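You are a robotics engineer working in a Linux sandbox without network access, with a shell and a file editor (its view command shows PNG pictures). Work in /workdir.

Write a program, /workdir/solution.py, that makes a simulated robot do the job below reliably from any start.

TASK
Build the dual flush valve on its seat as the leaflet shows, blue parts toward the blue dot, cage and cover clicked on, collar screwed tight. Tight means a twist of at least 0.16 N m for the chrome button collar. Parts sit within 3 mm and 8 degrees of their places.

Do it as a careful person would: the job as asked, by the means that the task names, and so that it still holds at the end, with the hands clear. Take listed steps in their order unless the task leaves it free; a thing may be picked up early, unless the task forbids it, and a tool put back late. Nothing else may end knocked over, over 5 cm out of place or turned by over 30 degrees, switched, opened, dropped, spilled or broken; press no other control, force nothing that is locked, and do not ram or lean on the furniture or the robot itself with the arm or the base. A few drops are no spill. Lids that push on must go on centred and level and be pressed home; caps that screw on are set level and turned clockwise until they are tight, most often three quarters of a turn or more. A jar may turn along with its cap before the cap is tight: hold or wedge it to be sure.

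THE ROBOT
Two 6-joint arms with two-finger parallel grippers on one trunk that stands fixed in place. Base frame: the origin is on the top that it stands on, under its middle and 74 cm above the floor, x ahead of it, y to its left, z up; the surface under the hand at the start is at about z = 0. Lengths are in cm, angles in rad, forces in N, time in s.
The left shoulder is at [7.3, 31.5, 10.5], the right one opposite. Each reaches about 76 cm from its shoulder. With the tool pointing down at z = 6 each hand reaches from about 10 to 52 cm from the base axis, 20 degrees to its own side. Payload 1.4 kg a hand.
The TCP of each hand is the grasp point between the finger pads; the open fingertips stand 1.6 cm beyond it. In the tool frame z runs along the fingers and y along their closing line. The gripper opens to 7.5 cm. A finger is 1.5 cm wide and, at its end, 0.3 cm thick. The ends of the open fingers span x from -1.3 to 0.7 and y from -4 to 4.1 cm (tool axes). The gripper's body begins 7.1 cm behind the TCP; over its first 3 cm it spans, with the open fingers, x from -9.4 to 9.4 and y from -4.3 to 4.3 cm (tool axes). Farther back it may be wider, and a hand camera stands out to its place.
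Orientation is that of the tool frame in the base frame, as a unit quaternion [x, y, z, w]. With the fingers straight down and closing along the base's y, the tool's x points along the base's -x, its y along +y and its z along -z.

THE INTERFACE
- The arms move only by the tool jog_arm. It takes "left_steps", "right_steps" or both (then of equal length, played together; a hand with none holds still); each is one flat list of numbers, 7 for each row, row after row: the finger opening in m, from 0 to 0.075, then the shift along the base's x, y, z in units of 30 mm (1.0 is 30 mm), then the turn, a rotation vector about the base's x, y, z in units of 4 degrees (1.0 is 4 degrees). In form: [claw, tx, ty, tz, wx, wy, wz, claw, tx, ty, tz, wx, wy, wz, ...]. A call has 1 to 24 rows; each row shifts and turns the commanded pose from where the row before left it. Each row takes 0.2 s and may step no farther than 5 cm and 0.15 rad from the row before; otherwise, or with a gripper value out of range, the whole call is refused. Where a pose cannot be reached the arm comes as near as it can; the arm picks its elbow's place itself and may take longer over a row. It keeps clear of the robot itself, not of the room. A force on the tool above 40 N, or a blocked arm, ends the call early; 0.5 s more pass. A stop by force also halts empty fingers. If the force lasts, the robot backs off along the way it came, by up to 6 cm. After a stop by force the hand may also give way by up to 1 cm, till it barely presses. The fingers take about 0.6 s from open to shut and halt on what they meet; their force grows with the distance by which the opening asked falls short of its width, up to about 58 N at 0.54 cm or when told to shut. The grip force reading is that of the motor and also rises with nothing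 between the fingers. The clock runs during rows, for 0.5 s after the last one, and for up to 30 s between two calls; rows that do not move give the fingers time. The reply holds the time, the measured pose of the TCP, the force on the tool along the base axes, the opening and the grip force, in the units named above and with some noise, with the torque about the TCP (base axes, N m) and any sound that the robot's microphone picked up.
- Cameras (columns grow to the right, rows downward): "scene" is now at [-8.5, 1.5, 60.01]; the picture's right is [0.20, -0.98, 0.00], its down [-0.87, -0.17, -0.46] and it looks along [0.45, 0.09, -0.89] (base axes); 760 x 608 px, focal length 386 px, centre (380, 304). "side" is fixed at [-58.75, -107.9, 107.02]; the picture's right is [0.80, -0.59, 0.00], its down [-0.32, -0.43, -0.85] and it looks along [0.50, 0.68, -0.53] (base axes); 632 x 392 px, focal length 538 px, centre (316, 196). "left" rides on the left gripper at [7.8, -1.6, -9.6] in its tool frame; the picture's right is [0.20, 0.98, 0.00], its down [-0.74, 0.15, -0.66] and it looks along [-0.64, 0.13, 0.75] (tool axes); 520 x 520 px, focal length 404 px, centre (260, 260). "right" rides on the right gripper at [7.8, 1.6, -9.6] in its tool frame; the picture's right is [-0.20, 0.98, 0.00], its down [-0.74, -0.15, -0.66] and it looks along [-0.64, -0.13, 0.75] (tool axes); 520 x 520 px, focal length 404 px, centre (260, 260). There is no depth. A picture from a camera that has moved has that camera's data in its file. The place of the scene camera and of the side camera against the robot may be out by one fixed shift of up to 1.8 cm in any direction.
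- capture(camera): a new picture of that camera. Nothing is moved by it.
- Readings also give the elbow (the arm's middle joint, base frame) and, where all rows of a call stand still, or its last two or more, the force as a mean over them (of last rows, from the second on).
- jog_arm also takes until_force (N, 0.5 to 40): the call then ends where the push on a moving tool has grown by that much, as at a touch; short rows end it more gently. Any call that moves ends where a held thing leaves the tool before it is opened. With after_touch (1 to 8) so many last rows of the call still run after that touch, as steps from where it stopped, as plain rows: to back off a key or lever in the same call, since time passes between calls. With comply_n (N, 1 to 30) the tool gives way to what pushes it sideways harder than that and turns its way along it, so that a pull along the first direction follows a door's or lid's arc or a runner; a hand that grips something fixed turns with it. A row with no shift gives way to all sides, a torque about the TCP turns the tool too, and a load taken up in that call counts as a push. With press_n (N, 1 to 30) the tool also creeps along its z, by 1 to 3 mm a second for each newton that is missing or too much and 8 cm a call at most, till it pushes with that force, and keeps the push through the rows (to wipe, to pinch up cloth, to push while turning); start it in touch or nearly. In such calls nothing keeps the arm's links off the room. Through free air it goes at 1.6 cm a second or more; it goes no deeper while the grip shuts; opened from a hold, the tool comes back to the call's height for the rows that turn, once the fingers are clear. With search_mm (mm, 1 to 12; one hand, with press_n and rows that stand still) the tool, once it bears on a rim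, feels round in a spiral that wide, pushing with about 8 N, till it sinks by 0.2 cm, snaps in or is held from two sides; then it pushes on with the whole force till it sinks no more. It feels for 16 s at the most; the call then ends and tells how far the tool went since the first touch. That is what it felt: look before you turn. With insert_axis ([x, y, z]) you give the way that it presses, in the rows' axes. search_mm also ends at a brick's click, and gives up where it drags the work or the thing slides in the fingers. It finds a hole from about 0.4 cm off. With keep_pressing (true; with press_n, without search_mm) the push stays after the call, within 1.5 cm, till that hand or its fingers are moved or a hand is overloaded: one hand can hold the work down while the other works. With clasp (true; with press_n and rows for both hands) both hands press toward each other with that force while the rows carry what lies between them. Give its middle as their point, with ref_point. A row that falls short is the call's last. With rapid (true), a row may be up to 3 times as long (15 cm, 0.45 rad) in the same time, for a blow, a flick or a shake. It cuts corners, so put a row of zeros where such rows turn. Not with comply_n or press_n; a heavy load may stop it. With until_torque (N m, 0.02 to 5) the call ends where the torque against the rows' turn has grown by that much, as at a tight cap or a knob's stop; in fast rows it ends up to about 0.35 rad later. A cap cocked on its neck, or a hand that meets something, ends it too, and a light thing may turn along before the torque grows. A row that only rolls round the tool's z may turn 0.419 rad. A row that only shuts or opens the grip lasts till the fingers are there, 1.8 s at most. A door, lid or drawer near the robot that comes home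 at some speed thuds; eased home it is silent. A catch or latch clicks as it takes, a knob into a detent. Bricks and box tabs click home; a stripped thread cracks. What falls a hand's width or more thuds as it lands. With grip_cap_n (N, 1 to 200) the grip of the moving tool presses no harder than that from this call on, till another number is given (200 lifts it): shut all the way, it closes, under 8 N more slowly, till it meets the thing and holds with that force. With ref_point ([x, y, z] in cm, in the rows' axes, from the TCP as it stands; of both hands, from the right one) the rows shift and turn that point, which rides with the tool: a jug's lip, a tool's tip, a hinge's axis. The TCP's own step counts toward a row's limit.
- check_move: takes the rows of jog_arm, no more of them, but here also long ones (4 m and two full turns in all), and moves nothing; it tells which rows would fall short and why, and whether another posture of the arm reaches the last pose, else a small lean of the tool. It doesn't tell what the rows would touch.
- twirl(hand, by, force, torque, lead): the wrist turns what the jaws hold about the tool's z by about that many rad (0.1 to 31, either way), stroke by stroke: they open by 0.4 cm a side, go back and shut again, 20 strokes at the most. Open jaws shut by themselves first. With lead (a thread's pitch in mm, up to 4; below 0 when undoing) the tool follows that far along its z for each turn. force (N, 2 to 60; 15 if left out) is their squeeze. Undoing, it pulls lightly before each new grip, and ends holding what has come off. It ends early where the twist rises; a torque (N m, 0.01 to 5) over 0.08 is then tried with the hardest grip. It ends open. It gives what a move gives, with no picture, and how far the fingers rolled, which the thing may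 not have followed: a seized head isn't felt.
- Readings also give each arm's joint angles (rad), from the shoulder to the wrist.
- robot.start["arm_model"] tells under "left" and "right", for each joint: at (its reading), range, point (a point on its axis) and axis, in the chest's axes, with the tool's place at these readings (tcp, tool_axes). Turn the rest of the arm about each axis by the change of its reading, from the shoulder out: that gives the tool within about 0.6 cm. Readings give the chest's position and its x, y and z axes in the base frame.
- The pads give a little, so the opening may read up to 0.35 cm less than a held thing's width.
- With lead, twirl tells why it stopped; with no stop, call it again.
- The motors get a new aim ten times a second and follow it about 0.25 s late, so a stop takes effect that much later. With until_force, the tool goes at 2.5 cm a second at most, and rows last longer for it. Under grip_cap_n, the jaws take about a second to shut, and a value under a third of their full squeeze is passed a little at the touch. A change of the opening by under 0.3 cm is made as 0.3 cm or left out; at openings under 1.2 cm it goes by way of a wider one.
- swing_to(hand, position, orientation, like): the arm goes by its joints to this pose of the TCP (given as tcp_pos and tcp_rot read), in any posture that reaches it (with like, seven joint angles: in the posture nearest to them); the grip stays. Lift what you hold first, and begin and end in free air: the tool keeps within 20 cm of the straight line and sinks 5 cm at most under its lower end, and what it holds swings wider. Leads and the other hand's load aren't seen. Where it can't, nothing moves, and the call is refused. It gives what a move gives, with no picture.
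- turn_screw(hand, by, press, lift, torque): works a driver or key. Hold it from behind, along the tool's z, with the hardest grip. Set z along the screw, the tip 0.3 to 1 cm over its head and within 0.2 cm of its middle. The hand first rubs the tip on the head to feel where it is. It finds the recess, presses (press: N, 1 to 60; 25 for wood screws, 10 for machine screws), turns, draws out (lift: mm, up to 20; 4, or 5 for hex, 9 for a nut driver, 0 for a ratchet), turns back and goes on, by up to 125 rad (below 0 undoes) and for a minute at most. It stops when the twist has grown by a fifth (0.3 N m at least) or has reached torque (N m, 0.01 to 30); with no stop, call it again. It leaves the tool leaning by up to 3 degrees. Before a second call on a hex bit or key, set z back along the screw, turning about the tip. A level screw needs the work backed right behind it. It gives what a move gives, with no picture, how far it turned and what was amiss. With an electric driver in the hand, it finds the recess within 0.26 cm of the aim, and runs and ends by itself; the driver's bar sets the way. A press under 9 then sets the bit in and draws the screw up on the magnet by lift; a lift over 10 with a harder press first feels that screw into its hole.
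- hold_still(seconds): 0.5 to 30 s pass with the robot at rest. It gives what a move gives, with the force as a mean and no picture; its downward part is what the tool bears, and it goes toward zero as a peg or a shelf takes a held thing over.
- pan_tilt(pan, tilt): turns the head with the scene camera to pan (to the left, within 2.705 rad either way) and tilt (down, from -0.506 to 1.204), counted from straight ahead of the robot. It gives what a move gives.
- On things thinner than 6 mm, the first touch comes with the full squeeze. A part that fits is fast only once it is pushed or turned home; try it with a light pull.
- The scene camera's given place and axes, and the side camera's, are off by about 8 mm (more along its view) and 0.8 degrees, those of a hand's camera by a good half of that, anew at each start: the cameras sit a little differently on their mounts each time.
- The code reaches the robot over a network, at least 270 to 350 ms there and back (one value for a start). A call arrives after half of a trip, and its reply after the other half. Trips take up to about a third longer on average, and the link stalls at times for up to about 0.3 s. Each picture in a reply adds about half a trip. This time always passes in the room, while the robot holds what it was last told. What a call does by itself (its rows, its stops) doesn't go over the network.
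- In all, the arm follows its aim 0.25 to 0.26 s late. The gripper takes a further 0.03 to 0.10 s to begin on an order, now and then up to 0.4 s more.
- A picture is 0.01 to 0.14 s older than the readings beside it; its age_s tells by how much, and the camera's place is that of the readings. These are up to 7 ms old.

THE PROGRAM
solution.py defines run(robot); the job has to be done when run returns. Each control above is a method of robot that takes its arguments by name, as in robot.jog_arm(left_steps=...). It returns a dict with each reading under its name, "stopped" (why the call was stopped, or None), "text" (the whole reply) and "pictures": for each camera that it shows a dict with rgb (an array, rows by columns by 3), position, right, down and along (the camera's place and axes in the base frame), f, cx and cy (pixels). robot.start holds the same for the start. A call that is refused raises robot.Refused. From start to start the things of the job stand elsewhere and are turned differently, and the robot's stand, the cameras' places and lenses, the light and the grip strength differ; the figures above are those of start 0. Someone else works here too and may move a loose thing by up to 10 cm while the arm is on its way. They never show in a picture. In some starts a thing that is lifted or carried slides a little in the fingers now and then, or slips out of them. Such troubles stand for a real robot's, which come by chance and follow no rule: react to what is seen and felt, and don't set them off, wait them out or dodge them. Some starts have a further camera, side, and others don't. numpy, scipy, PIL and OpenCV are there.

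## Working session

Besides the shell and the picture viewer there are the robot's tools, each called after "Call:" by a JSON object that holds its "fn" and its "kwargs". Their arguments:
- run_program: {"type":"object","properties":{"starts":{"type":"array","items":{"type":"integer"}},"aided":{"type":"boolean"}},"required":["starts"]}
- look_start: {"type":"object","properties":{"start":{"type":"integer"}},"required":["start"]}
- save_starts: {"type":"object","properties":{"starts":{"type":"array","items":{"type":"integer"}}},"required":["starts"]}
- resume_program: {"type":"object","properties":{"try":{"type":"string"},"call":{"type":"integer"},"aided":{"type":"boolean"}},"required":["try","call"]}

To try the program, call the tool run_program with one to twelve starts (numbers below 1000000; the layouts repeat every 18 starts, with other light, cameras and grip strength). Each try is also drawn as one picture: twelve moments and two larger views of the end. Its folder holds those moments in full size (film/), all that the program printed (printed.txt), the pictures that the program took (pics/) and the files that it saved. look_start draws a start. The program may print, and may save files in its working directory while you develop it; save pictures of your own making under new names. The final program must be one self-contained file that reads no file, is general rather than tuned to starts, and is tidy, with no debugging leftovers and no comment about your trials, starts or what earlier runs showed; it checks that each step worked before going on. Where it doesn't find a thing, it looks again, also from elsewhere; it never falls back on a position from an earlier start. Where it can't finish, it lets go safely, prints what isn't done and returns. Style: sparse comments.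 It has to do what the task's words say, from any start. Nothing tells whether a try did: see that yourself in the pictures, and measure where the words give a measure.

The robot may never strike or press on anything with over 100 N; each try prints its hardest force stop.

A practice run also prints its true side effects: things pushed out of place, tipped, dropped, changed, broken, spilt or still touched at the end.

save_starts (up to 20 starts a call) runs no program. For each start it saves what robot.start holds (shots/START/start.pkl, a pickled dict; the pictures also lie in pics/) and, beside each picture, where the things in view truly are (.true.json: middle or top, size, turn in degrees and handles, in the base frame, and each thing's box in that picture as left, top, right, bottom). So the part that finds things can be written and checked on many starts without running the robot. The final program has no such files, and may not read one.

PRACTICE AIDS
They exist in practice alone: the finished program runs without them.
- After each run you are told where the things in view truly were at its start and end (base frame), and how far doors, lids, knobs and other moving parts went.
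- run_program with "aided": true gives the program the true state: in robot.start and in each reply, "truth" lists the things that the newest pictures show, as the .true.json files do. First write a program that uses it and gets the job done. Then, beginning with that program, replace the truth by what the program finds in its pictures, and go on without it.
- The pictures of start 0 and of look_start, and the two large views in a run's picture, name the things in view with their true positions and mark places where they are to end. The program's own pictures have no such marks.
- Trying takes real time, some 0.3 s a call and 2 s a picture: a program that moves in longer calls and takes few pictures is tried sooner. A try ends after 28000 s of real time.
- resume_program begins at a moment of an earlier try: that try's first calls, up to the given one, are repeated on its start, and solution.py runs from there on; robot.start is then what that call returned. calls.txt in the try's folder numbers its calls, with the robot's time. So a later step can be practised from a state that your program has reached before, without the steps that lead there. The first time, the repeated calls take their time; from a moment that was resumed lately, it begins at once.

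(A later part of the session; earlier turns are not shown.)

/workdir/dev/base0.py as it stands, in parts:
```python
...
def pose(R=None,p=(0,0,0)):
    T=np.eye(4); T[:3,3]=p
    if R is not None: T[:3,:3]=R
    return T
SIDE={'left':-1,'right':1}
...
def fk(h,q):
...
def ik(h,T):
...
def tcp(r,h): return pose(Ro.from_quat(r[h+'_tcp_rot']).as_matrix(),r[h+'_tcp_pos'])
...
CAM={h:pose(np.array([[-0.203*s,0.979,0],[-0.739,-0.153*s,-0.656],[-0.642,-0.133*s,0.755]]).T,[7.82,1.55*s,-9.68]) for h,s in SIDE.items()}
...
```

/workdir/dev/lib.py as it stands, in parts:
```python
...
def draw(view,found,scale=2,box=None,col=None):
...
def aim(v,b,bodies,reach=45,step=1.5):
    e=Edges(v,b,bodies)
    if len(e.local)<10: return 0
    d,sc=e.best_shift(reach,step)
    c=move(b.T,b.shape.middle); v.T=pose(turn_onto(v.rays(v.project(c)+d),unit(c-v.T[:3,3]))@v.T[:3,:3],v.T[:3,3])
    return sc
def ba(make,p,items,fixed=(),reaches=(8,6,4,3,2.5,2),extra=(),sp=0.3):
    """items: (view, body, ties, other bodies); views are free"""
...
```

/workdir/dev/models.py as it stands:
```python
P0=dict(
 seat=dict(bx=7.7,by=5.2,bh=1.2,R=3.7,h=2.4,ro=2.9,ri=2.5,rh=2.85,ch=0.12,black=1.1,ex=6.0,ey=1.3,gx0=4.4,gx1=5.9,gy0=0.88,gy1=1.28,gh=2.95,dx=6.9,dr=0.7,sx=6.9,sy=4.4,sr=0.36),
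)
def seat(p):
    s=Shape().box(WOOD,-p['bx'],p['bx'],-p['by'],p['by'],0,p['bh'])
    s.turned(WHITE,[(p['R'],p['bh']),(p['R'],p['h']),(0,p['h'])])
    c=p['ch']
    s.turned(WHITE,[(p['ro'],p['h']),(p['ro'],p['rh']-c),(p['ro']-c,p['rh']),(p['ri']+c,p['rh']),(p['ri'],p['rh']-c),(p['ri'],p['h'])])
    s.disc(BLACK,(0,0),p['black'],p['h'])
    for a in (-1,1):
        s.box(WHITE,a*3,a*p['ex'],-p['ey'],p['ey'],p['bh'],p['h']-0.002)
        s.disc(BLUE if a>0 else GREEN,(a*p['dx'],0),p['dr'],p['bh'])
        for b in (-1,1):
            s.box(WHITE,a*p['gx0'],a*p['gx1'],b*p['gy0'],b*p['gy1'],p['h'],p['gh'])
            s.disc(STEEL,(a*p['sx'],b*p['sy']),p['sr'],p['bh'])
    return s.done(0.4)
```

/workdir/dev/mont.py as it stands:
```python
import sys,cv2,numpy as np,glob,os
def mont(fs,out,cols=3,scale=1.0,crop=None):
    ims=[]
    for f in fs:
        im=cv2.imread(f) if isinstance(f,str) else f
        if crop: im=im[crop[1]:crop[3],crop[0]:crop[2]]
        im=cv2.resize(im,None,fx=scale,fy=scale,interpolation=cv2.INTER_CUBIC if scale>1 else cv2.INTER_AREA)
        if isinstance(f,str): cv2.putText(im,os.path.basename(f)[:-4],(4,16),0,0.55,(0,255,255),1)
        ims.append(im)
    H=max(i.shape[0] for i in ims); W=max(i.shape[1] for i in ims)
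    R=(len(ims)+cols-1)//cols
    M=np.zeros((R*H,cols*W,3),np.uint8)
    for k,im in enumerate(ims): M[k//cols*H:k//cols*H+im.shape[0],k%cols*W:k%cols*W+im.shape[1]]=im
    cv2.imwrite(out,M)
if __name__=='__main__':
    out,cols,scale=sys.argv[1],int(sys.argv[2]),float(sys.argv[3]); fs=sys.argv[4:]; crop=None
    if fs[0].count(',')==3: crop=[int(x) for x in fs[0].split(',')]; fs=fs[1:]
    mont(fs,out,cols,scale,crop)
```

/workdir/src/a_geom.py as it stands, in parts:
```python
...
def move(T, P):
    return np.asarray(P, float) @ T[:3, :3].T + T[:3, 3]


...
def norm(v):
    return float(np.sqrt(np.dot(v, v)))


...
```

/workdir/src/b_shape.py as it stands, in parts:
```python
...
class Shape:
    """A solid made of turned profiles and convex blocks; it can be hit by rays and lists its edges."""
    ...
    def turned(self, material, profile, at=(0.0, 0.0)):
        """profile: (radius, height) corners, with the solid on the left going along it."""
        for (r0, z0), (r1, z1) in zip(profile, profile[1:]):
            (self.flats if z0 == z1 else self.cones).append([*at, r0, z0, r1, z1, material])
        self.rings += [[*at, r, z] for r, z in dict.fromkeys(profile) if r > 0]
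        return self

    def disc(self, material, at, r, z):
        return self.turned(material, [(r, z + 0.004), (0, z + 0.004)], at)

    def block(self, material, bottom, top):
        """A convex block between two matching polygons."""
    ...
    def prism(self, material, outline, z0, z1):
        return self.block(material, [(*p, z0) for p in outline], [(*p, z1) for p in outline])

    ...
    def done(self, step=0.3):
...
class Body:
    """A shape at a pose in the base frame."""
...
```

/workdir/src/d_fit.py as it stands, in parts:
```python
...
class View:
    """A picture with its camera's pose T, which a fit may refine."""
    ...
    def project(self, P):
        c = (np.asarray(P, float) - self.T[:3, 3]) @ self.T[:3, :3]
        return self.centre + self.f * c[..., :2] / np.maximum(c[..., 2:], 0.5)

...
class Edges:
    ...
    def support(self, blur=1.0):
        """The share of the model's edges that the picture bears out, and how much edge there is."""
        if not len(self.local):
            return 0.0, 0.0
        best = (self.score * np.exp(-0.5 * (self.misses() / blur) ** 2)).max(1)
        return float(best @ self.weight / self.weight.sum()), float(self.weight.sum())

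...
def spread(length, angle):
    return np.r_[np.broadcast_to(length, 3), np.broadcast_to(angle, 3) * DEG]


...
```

View /workdir/v/a.png

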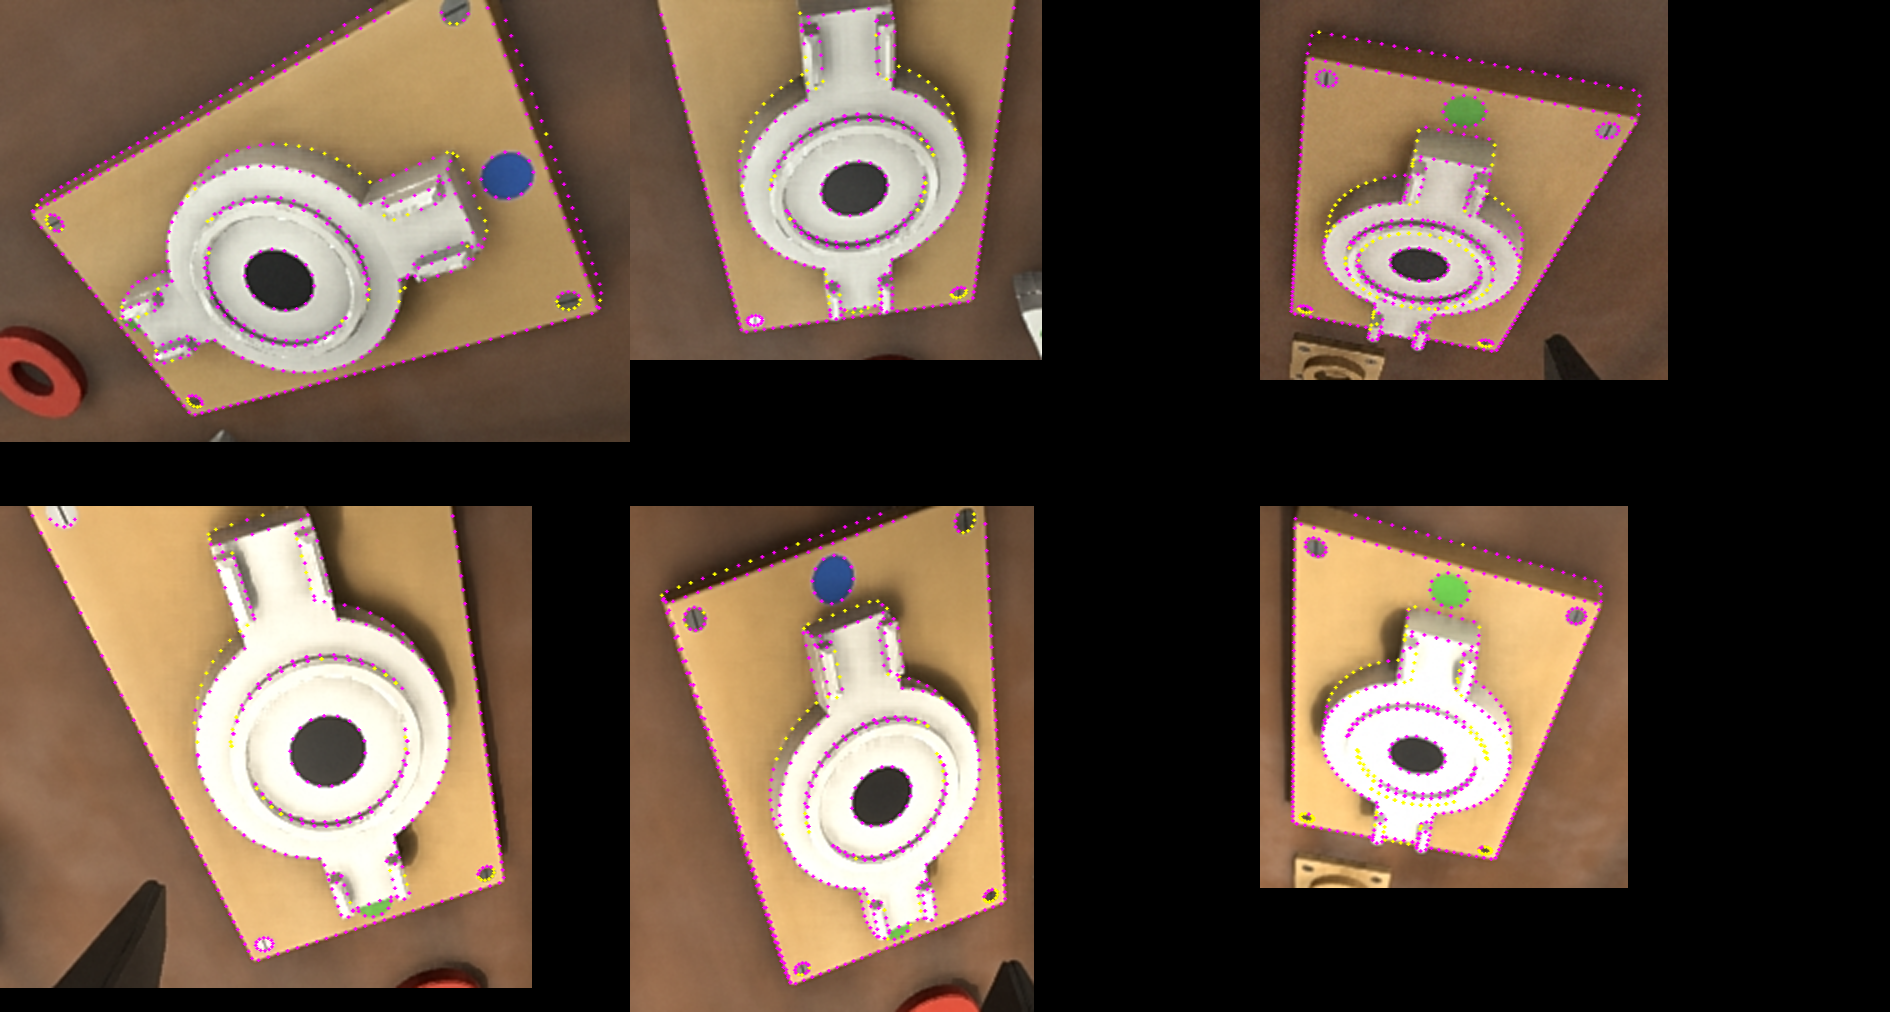

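```bash
cd /workdir/dev; cat > t6.py <<'E'
from lib import *
import base0 as B
from scipy.optimize import least_squares
D=pickle.load(open('cal1.pkl','rb'))
def chain(h,q,extra=None):
    s=B.SIDE[h]; A=rz(s*q[0]); o=[np.array([6,-30*s,10.5])]; ax=[s*UP]
    p=o[0]+A@[2,0,0]; o.append(p); ax.append(A[:,1])
    p=p+A@ry(q[1])@[0,0,26.4]; o.append(p); ax.append(A[:,1])
    p=p+A@ry(q[1]+q[2]-PI/2)@[24.5,0,6.0]; o.append(p); ax.append(A[:,1])
    Bm=A@ry(q[1]+q[2]+q[3]-PI); p=p+Bm@[0,0,-7.4]; o.append(p); ax.append(-s*Bm[:,0])
    C=Bm@rx(-s*(q[4]-PI/2)); o.append(p); ax.append(-s*C[:,2])
    R=C@rz(-s*q[5])@B.R0
    return pose(R,p+R@[4.4,0,16.63]),np.array(o),np.array(ax)
def grav(h,q):
    T,o,ax=chain(h,q)
    ms=[(1.2,(o[1]+o[2])/2,2),(1.0,(o[2]+o[3])/2,3),(0.45,(o[3]+o[4])/2,4),(0.4,o[4]+T[:3,2]*3,5),(0.7,o[4]+T[:3,2]*8+T[:3,0]*1,6)]
    return np.array([sum(np.cross((c-o[j])/100,[0,0,-9.81*m])@ax[j] for m,c,l in ms if l>j) for j in range(6)])
for run in ['004_start5','004_start23']:
  for h in ['left','right']:
    d=[(m,T) for m,T,sup in D if m[0]==run and m[1]==h and sup[0]>0.58 and m[2]=='cal']
    Q=np.array([B.ik(h,B.tcp(m[3],h)) for m,T in d]); QC=np.array([B.ik(h,m[4][h]) for m,T in d])
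    G=np.array([grav(h,q) for q in Q]); Tm=[T for m,T in d]
    E=np.array([gap(m[5]@inv(B.CAM[h]),T@inv(B.CAM[h])) for m,T in d]); E[:,3:]/=DEG
    print(run,h,len(d),'raw mean',E.mean(0),'sd',E.std(0))
    sg=np.sign(QC-Q-(QC-Q).mean(0))
    for name,use in (('offset',(1,0,0,0)),('+flex',(1,1,0,0)),('+flex+playdir',(1,1,1,0)),('+flex+playgrav',(1,1,0,1)),('all',(1,1,1,1))):
        def res(x,raw=False):
            r=[]
            for q,g,s,T in zip(Q,G,sg,Tm):
                qq=q+x[0:6]*use[0]+x[6:12]*g*use[1]+x[12:18]*s*use[2]+x[18:24]*np.tanh(g/0.03)*use[3]
                C=chain(h,qq)[0]@B.CAM[h]@pose(rot(x[27:30]),x[24:27])
                W=pose(rz(x[32]),[x[30],x[31],0])@pose(None,[29.3,5,0])@pose(None,(T[:3,3]-[29.3,5,0])*(1+x[33]))@pose(T[:3,:3])
                r.append(gap(C@inv(B.CAM[h]),W@inv(B.CAM[h])))
            r=np.array(r)
            if raw: return r
            return np.r_[(r/[.1,.1,.1,.004,.004,.004]).ravel(),x[:24]/0.05,x[24:27]/0.4,x[27:30]/0.01,x[30:32]/1,x[32]/0.002,x[33]/0.02]
        x=least_squares(res,np.zeros(34),loss='soft_l1').x; r=res(x,True); r[:,3:]/=DEG
        print('  ',name,'res',r.std(0))
        if name in('+flex','all'):
            print('      off',x[:6]*1000,'flex',x[6:12]*1000,'\n      dir',x[12:18]*1000,'pg',x[18:24]*1000,'\n      cam',x[24:27],x[27:30]/DEG,'seat',x[30:33],'scale %.4f'%x[33])
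d=[(m,T) for m,T,sup in D if m[2]=='step']
for m,T in d[::2]:
    h='left'; q=B.ik(h,B.tcp(m[3],h)); qt=B.ik(h,T@inv(B.CAM[h]))
    print(np.round((q-B.ik(h,d[0][0][4][h]))*1000),np.round((qt-q)*1000,1))
E
time python3 t6.py
```

```text
004_start5 left 42 raw mean [ 1.02 -0.99  0.37  1.71  0.05  1.13] sd [0.29 0.18 0.2  0.2  0.47 0.18]
   offset res [0.07 0.08 0.08 0.13 0.17 0.17]
   +flex res [0.07 0.06 0.07 0.14 0.15 0.17]
      off [ 0.2  -6.71 -7.96  9.68 18.07 10.64] flex [-0.    0.94  3.06  6.83  2.16 31.37] 
      dir [-0.  0. -0.  0. -0. -0.] pg [-0.  0. -0. -0.  0.  0.] 
      cam [ 0.24  0.16 -0.1 ] [0.1  0.52 0.19] seat [-1.1   1.87  0.  ] scale -0.0197
   +flex+playdir res [0.07 0.04 0.07 0.13 0.14 0.13]
   +flex+playgrav res [0.06 0.06 0.07 0.14 0.15 0.16]
   all res [0.06 0.04 0.07 0.13 0.13 0.13]
      off [ 1.28 -2.6  -8.75  8.29 18.74 11.49] flex [-0.    0.97  4.69  3.22 -2.78 -1.48] 
      dir [-2.   -0.6  -0.03  0.17 -1.42 -0.94] pg [ 0.   -2.6  -8.75  2.26  0.33  0.88] 
      cam [ 0.24  0.17 -0.06] [0.08 0.53 0.19] seat [-1.08  1.82  0.  ] scale -0.0211
004_start5 right 43 raw mean [ 1.03 -2.14 -1.23 -1.53  1.06  2.57] sd [0.2  0.25 0.29 0.88 0.55 0.28]
   offset res [0.09 0.08 0.16 0.13 0.16 0.2 ]
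   +flex res [0.08 0.06 0.15 0.15 0.13 0.2 ]
      off [ -7.77  -0.33 -28.81  19.93 -16.8  -49.43] flex [ 0.    1.13  5.78  5.6  10.7  12.94] 
      dir [-0.  0.  0. -0. -0. -0.] pg [ 0. -0. -0.  0. -0. -0.] 
      cam [ 0.12 -0.87  1.  ] [0.39 0.28 0.04] seat [-1.29  1.81 -0.  ] scale -0.0178
   +flex+playdir res [0.06 0.05 0.15 0.13 0.12 0.15]
   +flex+playgrav res [0.08 0.06 0.15 0.14 0.13 0.2 ]
   all res [0.07 0.05 0.14 0.14 0.11 0.15]
      off [ -8.8    0.37 -18.75  19.42 -16.62 -50.06] flex [-0.    1.12  7.3   4.71  2.21  1.84] 
      dir [-2.31 -1.06 -0.06  0.44 -1.54 -1.05] pg [ -0.     0.37 -18.75  -0.37   1.    -1.1 ] 
      cam [ 0.1  -0.85  1.06] [0.42 0.29 0.06] seat [-1.21  1.84 -0.  ] scale -0.0194
004_start23 left 42 raw mean [ 1.11 -1.27 -0.25  1.39 -0.56  0.62] sd [0.17 0.16 0.14 0.46 0.37 0.19]
   offset res [0.07 0.07 0.07 0.15 0.17 0.17]
   +flex res [0.07 0.05 0.06 0.15 0.16 0.17]
      off [  0.05  -8.26 -14.09   9.19  17.79   1.68] flex [ 0.    1.17  4.46  5.03  0.12 30.03] 
      dir [-0.  0.  0. -0. -0.  0.] pg [ 0.  0.  0.  0.  0. -0.] 
      cam [ 0.12 -0.24  0.51] [-0.51  0.56  0.31] seat [-1.12  1.87  0.  ] scale -0.0168
   +flex+playdir res [0.07 0.05 0.06 0.15 0.14 0.15]
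   +flex+playgrav res [0.06 0.05 0.06 0.16 0.16 0.17]
   all res [0.06 0.05 0.06 0.15 0.14 0.15]
      off [  0.29  -3.45 -13.81   7.79  18.16   2.01] flex [-0.    1.27  6.83  2.1  -3.67 -1.71] 
      dir [-1.58 -0.81 -0.54  0.05 -0.88 -0.84] pg [  0.    -3.45 -13.81   1.86   0.58   1.22] 
      cam [ 0.12 -0.23  0.51] [-0.52  0.56  0.31] seat [-1.09  1.84  0.  ] scale -0.0172
004_start23 right 44 raw mean [ 1.29 -2.65 -0.   -1.19  0.66  3.22] sd [0.32 0.2  0.2  1.02 0.61 0.29]
   offset res [0.09 0.07 0.12 0.13 0.16 0.2 ]
   +flex res [0.08 0.06 0.12 0.13 0.14 0.2 ]
      off [ -7.19  -1.2  -22.22  19.8  -17.55 -62.69] flex [-0.    0.88  5.12  4.47 11.3   4.96] 
      dir [ 0. -0.  0. -0. -0.  0.] pg [ 0.  0.  0.  0.  0. -0.] 
      cam [-0.23 -0.06  0.04] [-0.37  0.3   0.25] seat [-1.37  1.8  -0.  ] scale -0.0169
   +flex+playdir res [0.06 0.05 0.11 0.1  0.12 0.17]
   +flex+playgrav res [0.08 0.06 0.12 0.12 0.14 0.2 ]
   all res [0.06 0.05 0.11 0.1  0.12 0.17]
      off [ -8.62  -0.44 -12.38  20.22 -17.41 -63.9 ] flex [0.   0.96 5.4  4.81 6.18 2.17] 
      dir [-2.2  -0.96 -0.17  0.38 -1.74 -0.42] pg [  0.    -0.44 -12.38  -0.46   0.36  -0.72] 
      cam [-0.25 -0.07  0.08] [-0.37  0.31  0.27] seat [-1.3   1.79 -0.  ] scale -0.0179
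[ -3.  16. -10.  11. -12.  -4.] [  7.3  68.7 -82.1  37.6  28.1  21.8]
[ 7. 12.  4.  7.  2.  8.] [  6.5  68.1 -81.6  36.9  27.4  20.2]
[13. 12. 13. 10.  5. 13.] [  5.3  68.2 -81.5  36.2  27.8  21.7]
[17. 17. 18. 15. 10. 19.] [  6.3  67.1 -81.3  36.7  29.1  21. ]
[26. 26. 27. 22. 22. 27.] [  4.2  67.9 -83.3  38.1  25.6  20.1]
[37. 34. 32. 30. 33. 38.] [  3.4  66.9 -82.2  37.2  25.9  18. ]
[32. 35. 32. 31. 31. 33.] [  8.6  66.9 -81.3  36.9  28.1  22.4]
[30. 34. 29. 30. 31. 32.] [  9.2  68.  -82.3  39.   28.8  17.3]
[20. 32. 24. 27. 27. 25.] [ 10.2  69.4 -83.5  38.9  29.7  21. ]
[12. 20. 17. 12. 20. 12.] [  9.8  69.2 -82.5  39.1  29.4  22.2]
[ 3. 13.  9.  8.  6.  1.] [ 12.4  69.4 -81.9  38.5  32.9  22.9]
[-2.  4.  0.  1.  4. -1.] [ 10.5  67.7 -80.5  36.7  28.7  20.1]
[-10.  -4.  -4.  -6.  -3. -11.] [ 11.   69.5 -82.4  37.5  29.1  22.7]
[-21. -13. -13. -15. -14. -22.] [ 13.6  69.1 -81.3  37.7  33.   23.9]
[-33. -20. -22. -24. -26. -32.] [ 13.8  69.7 -81.3  38.3  31.9  22.4]
[-34. -26. -32. -29. -25. -35.] [ 15.   68.9 -80.9  37.5  32.4  24.1]
[-33. -30. -32. -33. -26. -36.] [ 13.1  67.3 -79.2  35.7  32.7  22.3]
[-28. -28. -31. -29. -25. -31.] [ 10.4  66.3 -78.9  34.1  32.1  24.8]
[-23. -25. -20. -26. -26. -22.] [  9.   67.6 -79.7  35.2  31.4  22. ]
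[-13. -16. -11. -15. -20. -12.] [  7.6  68.  -79.8  35.   28.5  21.5]
[ -1. -14.  -4. -11.  -2.   0.] [  6.4  67.8 -80.9  35.7  27.7  20.9]
[ 0. -3.  6. -5. -3.  0.] [  7.2  66.8 -80.4  36.8  28.2  24.6]
[13.  7. 11.  4.  7.  9.] [  5.5  67.5 -81.5  36.8  28.1  20.2]
real	1m0.999s
user	1m0.059s
sys	0m0.085s
```

```bash
cd /workdir/dev; cat >> models.py <<'E'
P0.update(
 washer=dict(R=2.4,r=1.1,h=1.0),
 tube=dict(sr=1.0,f0=0.6,f1=1.1,F=2.1,c=0.12,R=1.15,r=0.85,h=7.8,c2=0.12),
 blue=dict(R=1.8,h=4.2,c=0.2,r=0.35,c2=0.15), green=dict(R=1.5,h=2.6,c=0.2,r=0.35,c2=0.15),
 cover=dict(B=2.8,b1=0.9,cb=0.1,N=2.45,n=2.15,h=2.4,cn=0.12,fl=0.8,bx=1.05,bR=0.65,br=0.35,bc=0.12,bh=2.4,ay=0.6,a0=0.0,a1=0.8,ex=5.0,eR=0.8,er=0.35),
 collar=dict(K=2.85,k=1.5,R=2.8,h=3.4,c=0.2,r=2.15,c2=0.12,s=1.4,r2=2.5),
 button=dict(R=2.05,x0=0.05,h=2.2,dx=1.0,dr=0.55),
 cage=dict(Ro=3.5,Ri=3.0,h=0.8,ex=6.0,ey=0.8,eh=0.8,B=2.7,b=2.45,z0=3.6,z1=9.4,rx=5.0,rr=0.3,rt=10.4,sr=0.65,sb=3.0,sg=3.0,w=0.5,t0=3.0,t1=3.45,u0=2.4,u1=2.85,st=3.9),
 stand=dict(x=4.0,y=1.9,h=0.6,px=2.1,R=0.75,r=0.4,t=2.0,sx=3.3,sy=1.2,sr=0.33,rr=0.3,rt=4.4),
 nest=dict(x=2.6,h=0.6,R=1.65,r=1.15,t=1.3,sx=1.9,sr=0.33),
)
P0['seat']=dict(bx=8.2,by=5.2,bh=1.2,R=3.9,h=2.4,ro=2.95,ri=2.45,rh=2.8,ch=0.15,black=1.17,ex=6.2,ey=1.28,gx0=4.4,gx1=6.0,gy0=0.85,gy1=1.28,gh=2.95,dx=7.2,dr=0.68,sx=7.5,sy=4.5,sr=0.33)
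def washer(p): return Shape().turned(RED,[(p['r'],0),(p['R'],0),(p['R'],p['h']),(p['r'],p['h']),(p['r'],0)]).done()
def tube(p): return Shape().turned(GREY,[(p['r'],0),(p['sr'],0),(p['sr'],p['f0']),(p['F'],p['f0']),(p['F'],p['f1']-p['c']),(p['F']-p['c'],p['f1']),(p['R'],p['f1']),(p['R'],p['h']-p['c2']),(p['R']-p['c2'],p['h']),(p['r'],p['h']),(p['r'],0)]).done()
def flo(m):
    def f(p):
        R,h,c,r,d=p['R'],p['h'],p['c'],p['r'],p['c2']
        return Shape().turned(m,[(r+d,0),(R-c,0),(R,c),(R,h-c),(R-c,h),(r+d,h),(r,h-d),(r,d),(r+d,0)]).done(0.25)
    return f
blue,green=flo(BLUE),flo(GREEN)
def cover(p):
    s=Shape().turned(GREY,[(0,0),(p['B'],0),(p['B'],p['b1']-p['cb']),(p['B']-p['cb'],p['b1']),(p['N'],p['b1']),(p['N'],p['h']-p['cn']),(p['N']-p['cn'],p['h']),(p['n'],p['h']),(p['n'],p['fl']),(0,p['fl'])])
    for a in (-1,1):
        s.turned(GREY,[(p['bR'],p['fl']),(p['bR'],p['bh']),(p['br']+p['bc'],p['bh']),(p['br'],p['bh']-p['bc']),(p['br'],p['fl'])],(a*p['bx'],0))
        s.box(GREY,a*2.6,a*(p['ex']-0.45),-p['ay'],p['ay'],p['a0'],p['a1']-0.002)
        s.turned(GREY,[(p['er'],p['a0']),(p['eR'],p['a0']),(p['eR'],p['a1']),(p['er'],p['a1']),(p['er'],p['a0'])],(a*p['ex'],0))
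    return s.done(0.25)
def collar(p): return Shape().turned(CHROME,[(p['r2'],0),(p['K'],0),(p['K'],p['k']),(p['R'],p['k']),(p['R'],p['h']-p['c']),(p['R']-p['c'],p['h']),(p['r']+p['c2'],p['h']),(p['r'],p['h']-p['c2']),(p['r'],p['s']),(p['r2'],p['s']),(p['r2'],0)]).done()
def button(p,m=GREEN):
    a=np.linspace(-1,1,13)*np.arccos(p['x0']/p['R'])
    return Shape().prism(WHITE,np.c_[np.cos(a),np.sin(a)]*p['R'],0,p['h']).disc(m,(p['dx'],0),p['dr'],p['h']).done(0.25)
def cage(p):
    s=Shape().turned(WHITE,[(p['Ri'],0),(p['Ro'],0),(p['Ro'],p['h']),(p['Ri'],p['h']),(p['Ri'],0)])
    s.turned(WHITE,[(p['b'],p['z0']),(p['B'],p['z0']),(p['B'],p['z1']),(p['b'],p['z1']),(p['b'],p['z0'])])
    for a in (-1,1):
        s.box(WHITE,a*3.3,a*p['ex'],-p['ey'],p['ey'],0.002,p['eh']-0.002)
        z=p['sb'] if a>0 else p['sg']
        s.turned(BLUE if a>0 else GREEN,[(p['sr'],p['eh']),(p['sr'],z),(p['rr'],z),(p['rr'],p['rt']-0.1),(p['rr']-0.1,p['rt']),(0,p['rt'])],(a*p['rx'],0))
    for k in range(4):
        R=rz(PI/4+k*PI/2); w=p['w']
        q=lambda r0,r1,z:np.array([(r0,-w,z),(r1,-w,z),(r1,w,z),(r0,w,z)])@R.T
        s.block(WHITE,q(p['t0'],p['t1'],p['h']-0.1),q(p['u0'],p['u1'],p['st']))
    return s.done(0.35)
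def stand(p):
    s=Shape().box(WOOD,-p['x'],p['x'],-p['y'],p['y'],0,p['h'])
    for a in (-1,1):
        s.turned(WOOD,[(p['R'],p['h']),(p['R'],p['t']),(p['r'],p['t']),(p['r'],p['h'])],(a*p['px'],0))
        s.turned(BLUE if a>0 else GREEN,[(p['rr'],p['h']),(p['rr'],p['rt']-0.08),(p['rr']-0.08,p['rt']),(0,p['rt'])],(a*p['px'],0))
        for b in (-1,1): s.disc(STEEL,(a*p['sx'],b*p['sy']),p['sr'],p['h'])
    return s.done(0.25)
def nest(p):
    s=Shape().box(WOOD,-p['x'],p['x'],-p['x'],p['x'],0,p['h']).turned(WOOD,[(p['R'],p['h']),(p['R'],p['t']),(p['r'],p['t']),(p['r'],p['h'])])
    for a in (-1,1):
        for b in (-1,1): s.disc(STEEL,(a*p['sx'],b*p['sx']),p['sr'],p['h'])
    return s.done(0.25)
E
cat > t7.py <<'E'
from lib import *
import base0 as B
OFF={'left':np.array([0,-7,-11,9,18,6])/1e3,'right':np.array([-7.5,-1,-25,20,-17,-56])/1e3}
NAMES={'washer':['red valve washer'],'tube':['grey lift tube'],'blue':['blue float'],'green':['green float'],'cover':['grey valve cover'],'collar':['chrome button collar'],'button':['green dotted button'],'cage':['valve cage']}
FIX={'washer':['R'],'tube':['F','sr'],'blue':['R'],'green':['R'],'cover':['B'],'collar':['K','s','r2'],'button':['h'],'cage':['ex']}
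SS=[s for r in ['005_start10','005_start13'] for s in pickle.load(open(f'../runs/{r}/shots.pkl','rb'))]
ims=[]
for n in sys.argv[1:]:
    p=dict(P0[n]); make=globals()[n]; sh=make(p); items=[]
    for s in SS:
        if s['tag'] not in NAMES[n]: continue
        t=[t for t in s['truth'] if t['name']==s['tag']]
        if not t: continue
        t=t[0]; h=s['cam']; R=rz(t['yaw']*DEG); c=np.array([0,0,t['size'][2]/2])
        if n=='cage': R=R@rz(PI)@rx(-95*DEG)
        if n=='button': R=R@rz(PI/2); c[0]=1.05
        T=pose(R,t['centre']-R@c)
        v=View(s['pic'],B.fk(h,B.ik(h,B.tcp(s['state'],h))+OFF[h])@B.CAM[h]); b=Body(sh,T)
        ties=[Tie(v,spread(0.7,0.8))]
        T0=v.T.copy(); aim(v,b,[b],40,1.5); c=move(T,sh.middle)
        d=np.linalg.norm(c-T0[:3,3]); off=(v.T[:3,:3].T@(c-v.T[:3,3])); v.T=pose(T0[:3,:3],c-T0[:3,:3]@off)
        found,C=fit([(v,b)],[b],[v],ties,(12,8,4))
        items.append((v,b,ties,[]))
    print(n); F=ba(make,p,items,FIX[n],reaches=(10,8,6,4,3,3,2.5,2,2),sp=0.2)
    print('  cam dev',np.array([gap(i[2][0].expected,i[0].T) for i in items]).std(0)*[1,1,1,57,57,57])
    for e in F[len(F)//4::max(1,len(F)//3)][:3]:
        px=e.view.project(move(e.body.T,e.local)); ims.append(draw(e.view,[e],min(4,560/(np.ptp(px,axis=0).max()+30))))
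mont(ims,'../v/a.png',3)
E
time python3 t7.py washer tube blue green; cp ../v/a.png ../v/b.png;  python3 t7.py cover collar button cage
```

```text
washer
r=1.096 h=0.803
support [0.78 0.82 0.72 0.85 0.87 0.84 0.81 0.7  0.81 0.81 0.78 0.87 0.86 0.75]
  cam dev [0.5  0.27 0.51 0.48 0.92 0.08]
tube
f0=1.064(±0.10) f1=1.065(±0.10) c=-0.000 R=1.097 r=0.850(±0.20) h=8.070(±0.10) c2=0.260
support [0.65 0.86 0.69 0.8  0.81 0.61 0.8  0.67 0.53 0.63]
  cam dev [0.58 0.41 0.43 0.57 0.74 0.07]
blue
h=4.233(±0.02) c=0.203 r=0.339 c2=0.154
support [0.55 0.46 0.55 0.56 0.66 0.32]
  cam dev [0.67 0.45 0.24 0.76 0.48 0.06]
green
h=2.258 c=0.003 r=0.336 c2=-0.025
support [0.85 0.87 0.77 0.89 0.85 0.9  0.82 0.88 0.87 0.87 0.84]
  cam dev [0.33 0.38 0.3  0.9  1.03 0.1 ]
cover
b1=0.800 cb=0.002 N=2.383 n=2.120 h=2.352 cn=0.258 fl=0.731 bx=1.002 bR=0.638 br=0.320 bc=0.012 bh=2.299 ay=0.596 a0=-0.026 a1=0.817 ex=5.000(±0.20) eR=0.793 er=0.319
support [0.71 0.69 0.72 0.73 0.71 0.76 0.77 0.68 0.59 0.66 0.67 0.66 0.67 0.7 ]
  cam dev [0.58 0.67 0.6  1.4  0.79 1.05]
collar
k=1.553(±0.08) R=2.846 h=3.235 c=0.001 r=2.133 c2=-0.010
support [0.59 0.56 0.64 0.63 0.6  0.58 0.62 0.58 0.56 0.58 0.54 0.59 0.57 0.58 0.55 0.33]
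  cam dev [0.46 0.43 0.48 1.13 1.67 0.09]
button
R=1.934(±0.04) x0=-0.198(±0.04) dx=0.834(±0.04) dr=0.563
support [0.24 0.22 0.24 0.2  0.23 0.19 0.23]
  cam dev [0.58 0.42 0.51 0.46 0.28 0.18]
cage
Ro=3.483 Ri=3.018 h=0.910 ey=0.781 eh=0.899 B=2.806 b=2.751 z0=3.407 z1=8.786 rx=5.010 rr=0.294 rt=10.353(±0.02) sr=0.695 sb=2.964 sg=2.961 w=0.515 t0=3.049 t1=3.472 u0=2.481 u1=2.898 st=3.688(±0.02)
support [0.84 0.79 0.74 0.72 0.71 0.72 0.82 0.7  0.18 0.08 0.77]
  cam dev [0.72 0.86 0.5  1.54 1.19 2.06]
real	0m5.892s
user	0m5.618s
sys	0m0.259s
```

View /workdir/v/a.png

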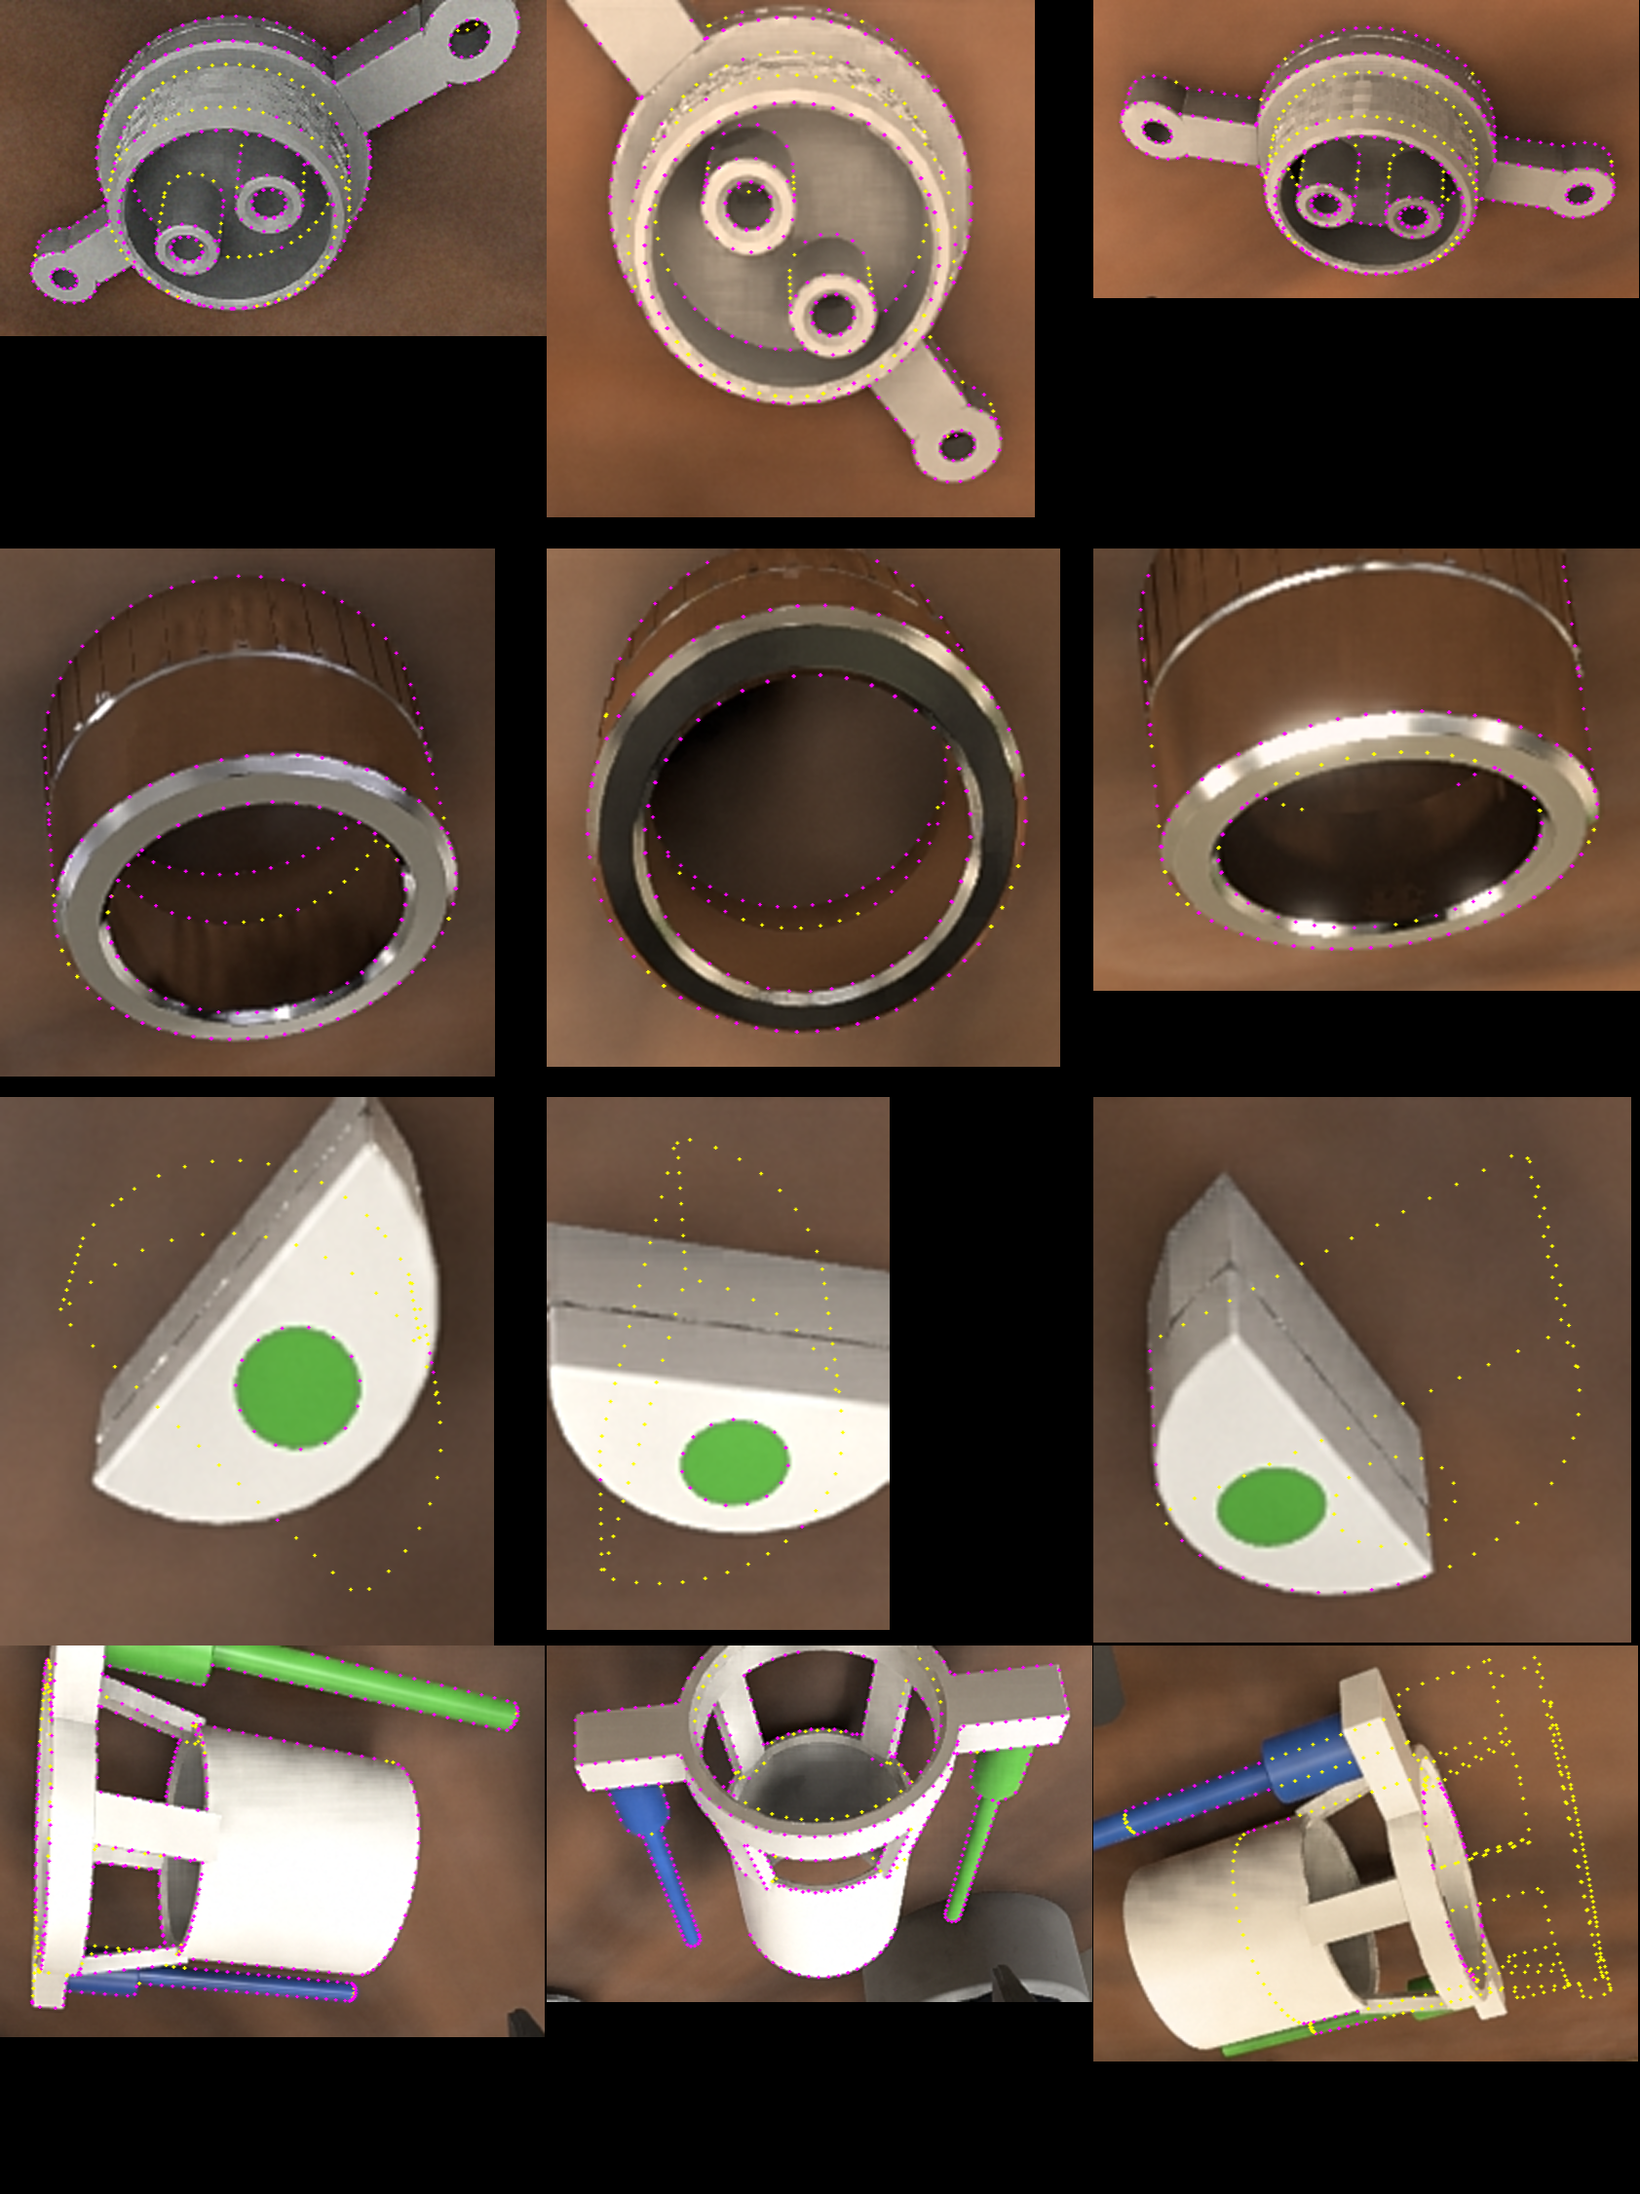

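```bash
cd /workdir/dev; python3 - <<'E'
import re
s=open('t7.py').read()
s=s.replace("R=R@rz(PI/2); c[0]=1.05","c[0]=1.05")
s=s.replace("FIX={'washer':['R'],'tube':['F','sr'],'blue':['R'],'green':['R'],'cover':['B'],'collar':['K','s','r2'],'button':['h'],'cage':['ex']}","FIX={'washer':['R'],'tube':['F','sr','c','c2','h'],'blue':['R','c','c2'],'green':['R','c','c2'],'cover':['B','cb','cn','bc'],'collar':['K','s','r2','c','c2'],'button':['h'],'cage':['ex']}")
s=s.replace("aim(v,b,[b],40,1.5)","aim(v,b,[b],70 if n=='cage' else 40,1.5)").replace("reaches=(10,8,6,4,3,3,2.5,2,2)","reaches=(4,3,3,2.5,2,2,2)")
s=s.replace("items.append((v,b,ties,[]))","if found[0].support(2)[0]>0.4: items.append((v,b,ties,[]))")
s=s.replace("560/","400/").replace("'../v/a.png',3)","'../v/a.png',4)").replace("[:3]:","[:2]:")
open('t7.py','w').write(s)
s=open('models.py').read()
s+='''
P0['washer'].update(h=0.9); P0['tube'].update(R=1.1,r=0.8,f0=0.6,f1=1.0,c=0.1,c2=0.1)
P0['cover'].update(b1=0.9,cb=0.1,N=2.4,n=2.12,cn=0.15,fl=0.75,bx=1.0,br=0.33,bc=0.12,bh=2.4)
P0['collar'].update(K=2.85,R=2.8,r=2.13,c=0.15,c2=0.12)
P0['cage'].update(h=0.9,eh=0.9,B=2.8,b=2.55,z0=3.4,z1=8.8,sr=0.7,t0=3.05,t1=3.47,u0=2.48,u1=2.9,st=3.7)
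P0['blue'].update(r=0.34);P0['green'].update(r=0.34)
'''
open('models.py','w').write(s)
E
python3 t7.py washer tube blue green cover collar button cage
```

```text
washer
r=1.096 h=0.803
support [0.8  0.82 0.72 0.85 0.87 0.82 0.8  0.71 0.8  0.81 0.79 0.87 0.86 0.76]
  cam dev [0.5  0.27 0.51 0.47 0.92 0.08]
tube
f0=0.829(±0.02) f1=0.940(±0.02) R=1.085 r=0.776
support [0.58 0.78 0.66 0.74 0.73 0.54 0.71 0.6  0.46 0.51]
  cam dev [0.69 0.42 0.41 0.64 0.83 0.07]
blue
h=4.189(±0.03) r=0.342
support [0.56 0.45 0.56 0.56 0.65]
  cam dev [0.71 0.36 0.21 0.76 0.28 0.04]
green
h=2.644 r=0.335
support [0.77 0.81 0.75 0.82 0.8  0.84 0.78 0.81 0.81 0.81 0.81]
  cam dev [0.32 0.39 0.29 0.79 1.05 0.1 ]
cover
b1=0.880 N=2.400(±0.20) n=2.043 h=2.228 fl=0.857 bx=1.000 bR=0.640 br=0.326 bh=2.355 ay=0.595 a0=-0.021 a1=0.819 ex=5.000(±0.20) eR=0.792 er=0.321
support [0.67 0.62 0.68 0.69 0.67 0.71 0.73 0.62 0.55 0.59 0.6  0.61 0.6  0.64]
  cam dev [0.57 0.66 0.59 1.32 0.72 1.03]
collar
k=1.485 R=2.800(±0.20) h=3.374 r=2.130(±0.20)
support [0.54 0.53 0.54 0.56 0.59 0.5  0.53 0.53 0.53 0.54 0.53 0.54 0.56]
  cam dev [0.34 0.41 0.51 0.9  1.54 0.08]
button
R=2.043 x0=0.082 dx=1.032 dr=0.580
support [0.83 0.75 0.75 0.85 0.8  0.74 0.77]
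  cam dev [0.56 0.34 0.11 1.12 0.71 0.42]
cage
Ro=3.483 Ri=3.021 h=0.907 ey=0.784 eh=0.896 B=2.806 b=2.605 z0=3.404 z1=8.787 rx=5.010 rr=0.293 rt=10.357(±0.02) sr=0.695 sb=2.963 sg=2.963 w=0.514 t0=3.049 t1=3.471 u0=2.480 u1=2.898 st=3.690(±0.02)
support [0.85 0.78 0.73 0.73 0.71 0.73 0.81 0.7  0.72 0.61 0.78]
  cam dev [0.57 1.07 0.48 1.87 1.06 2.04]
```

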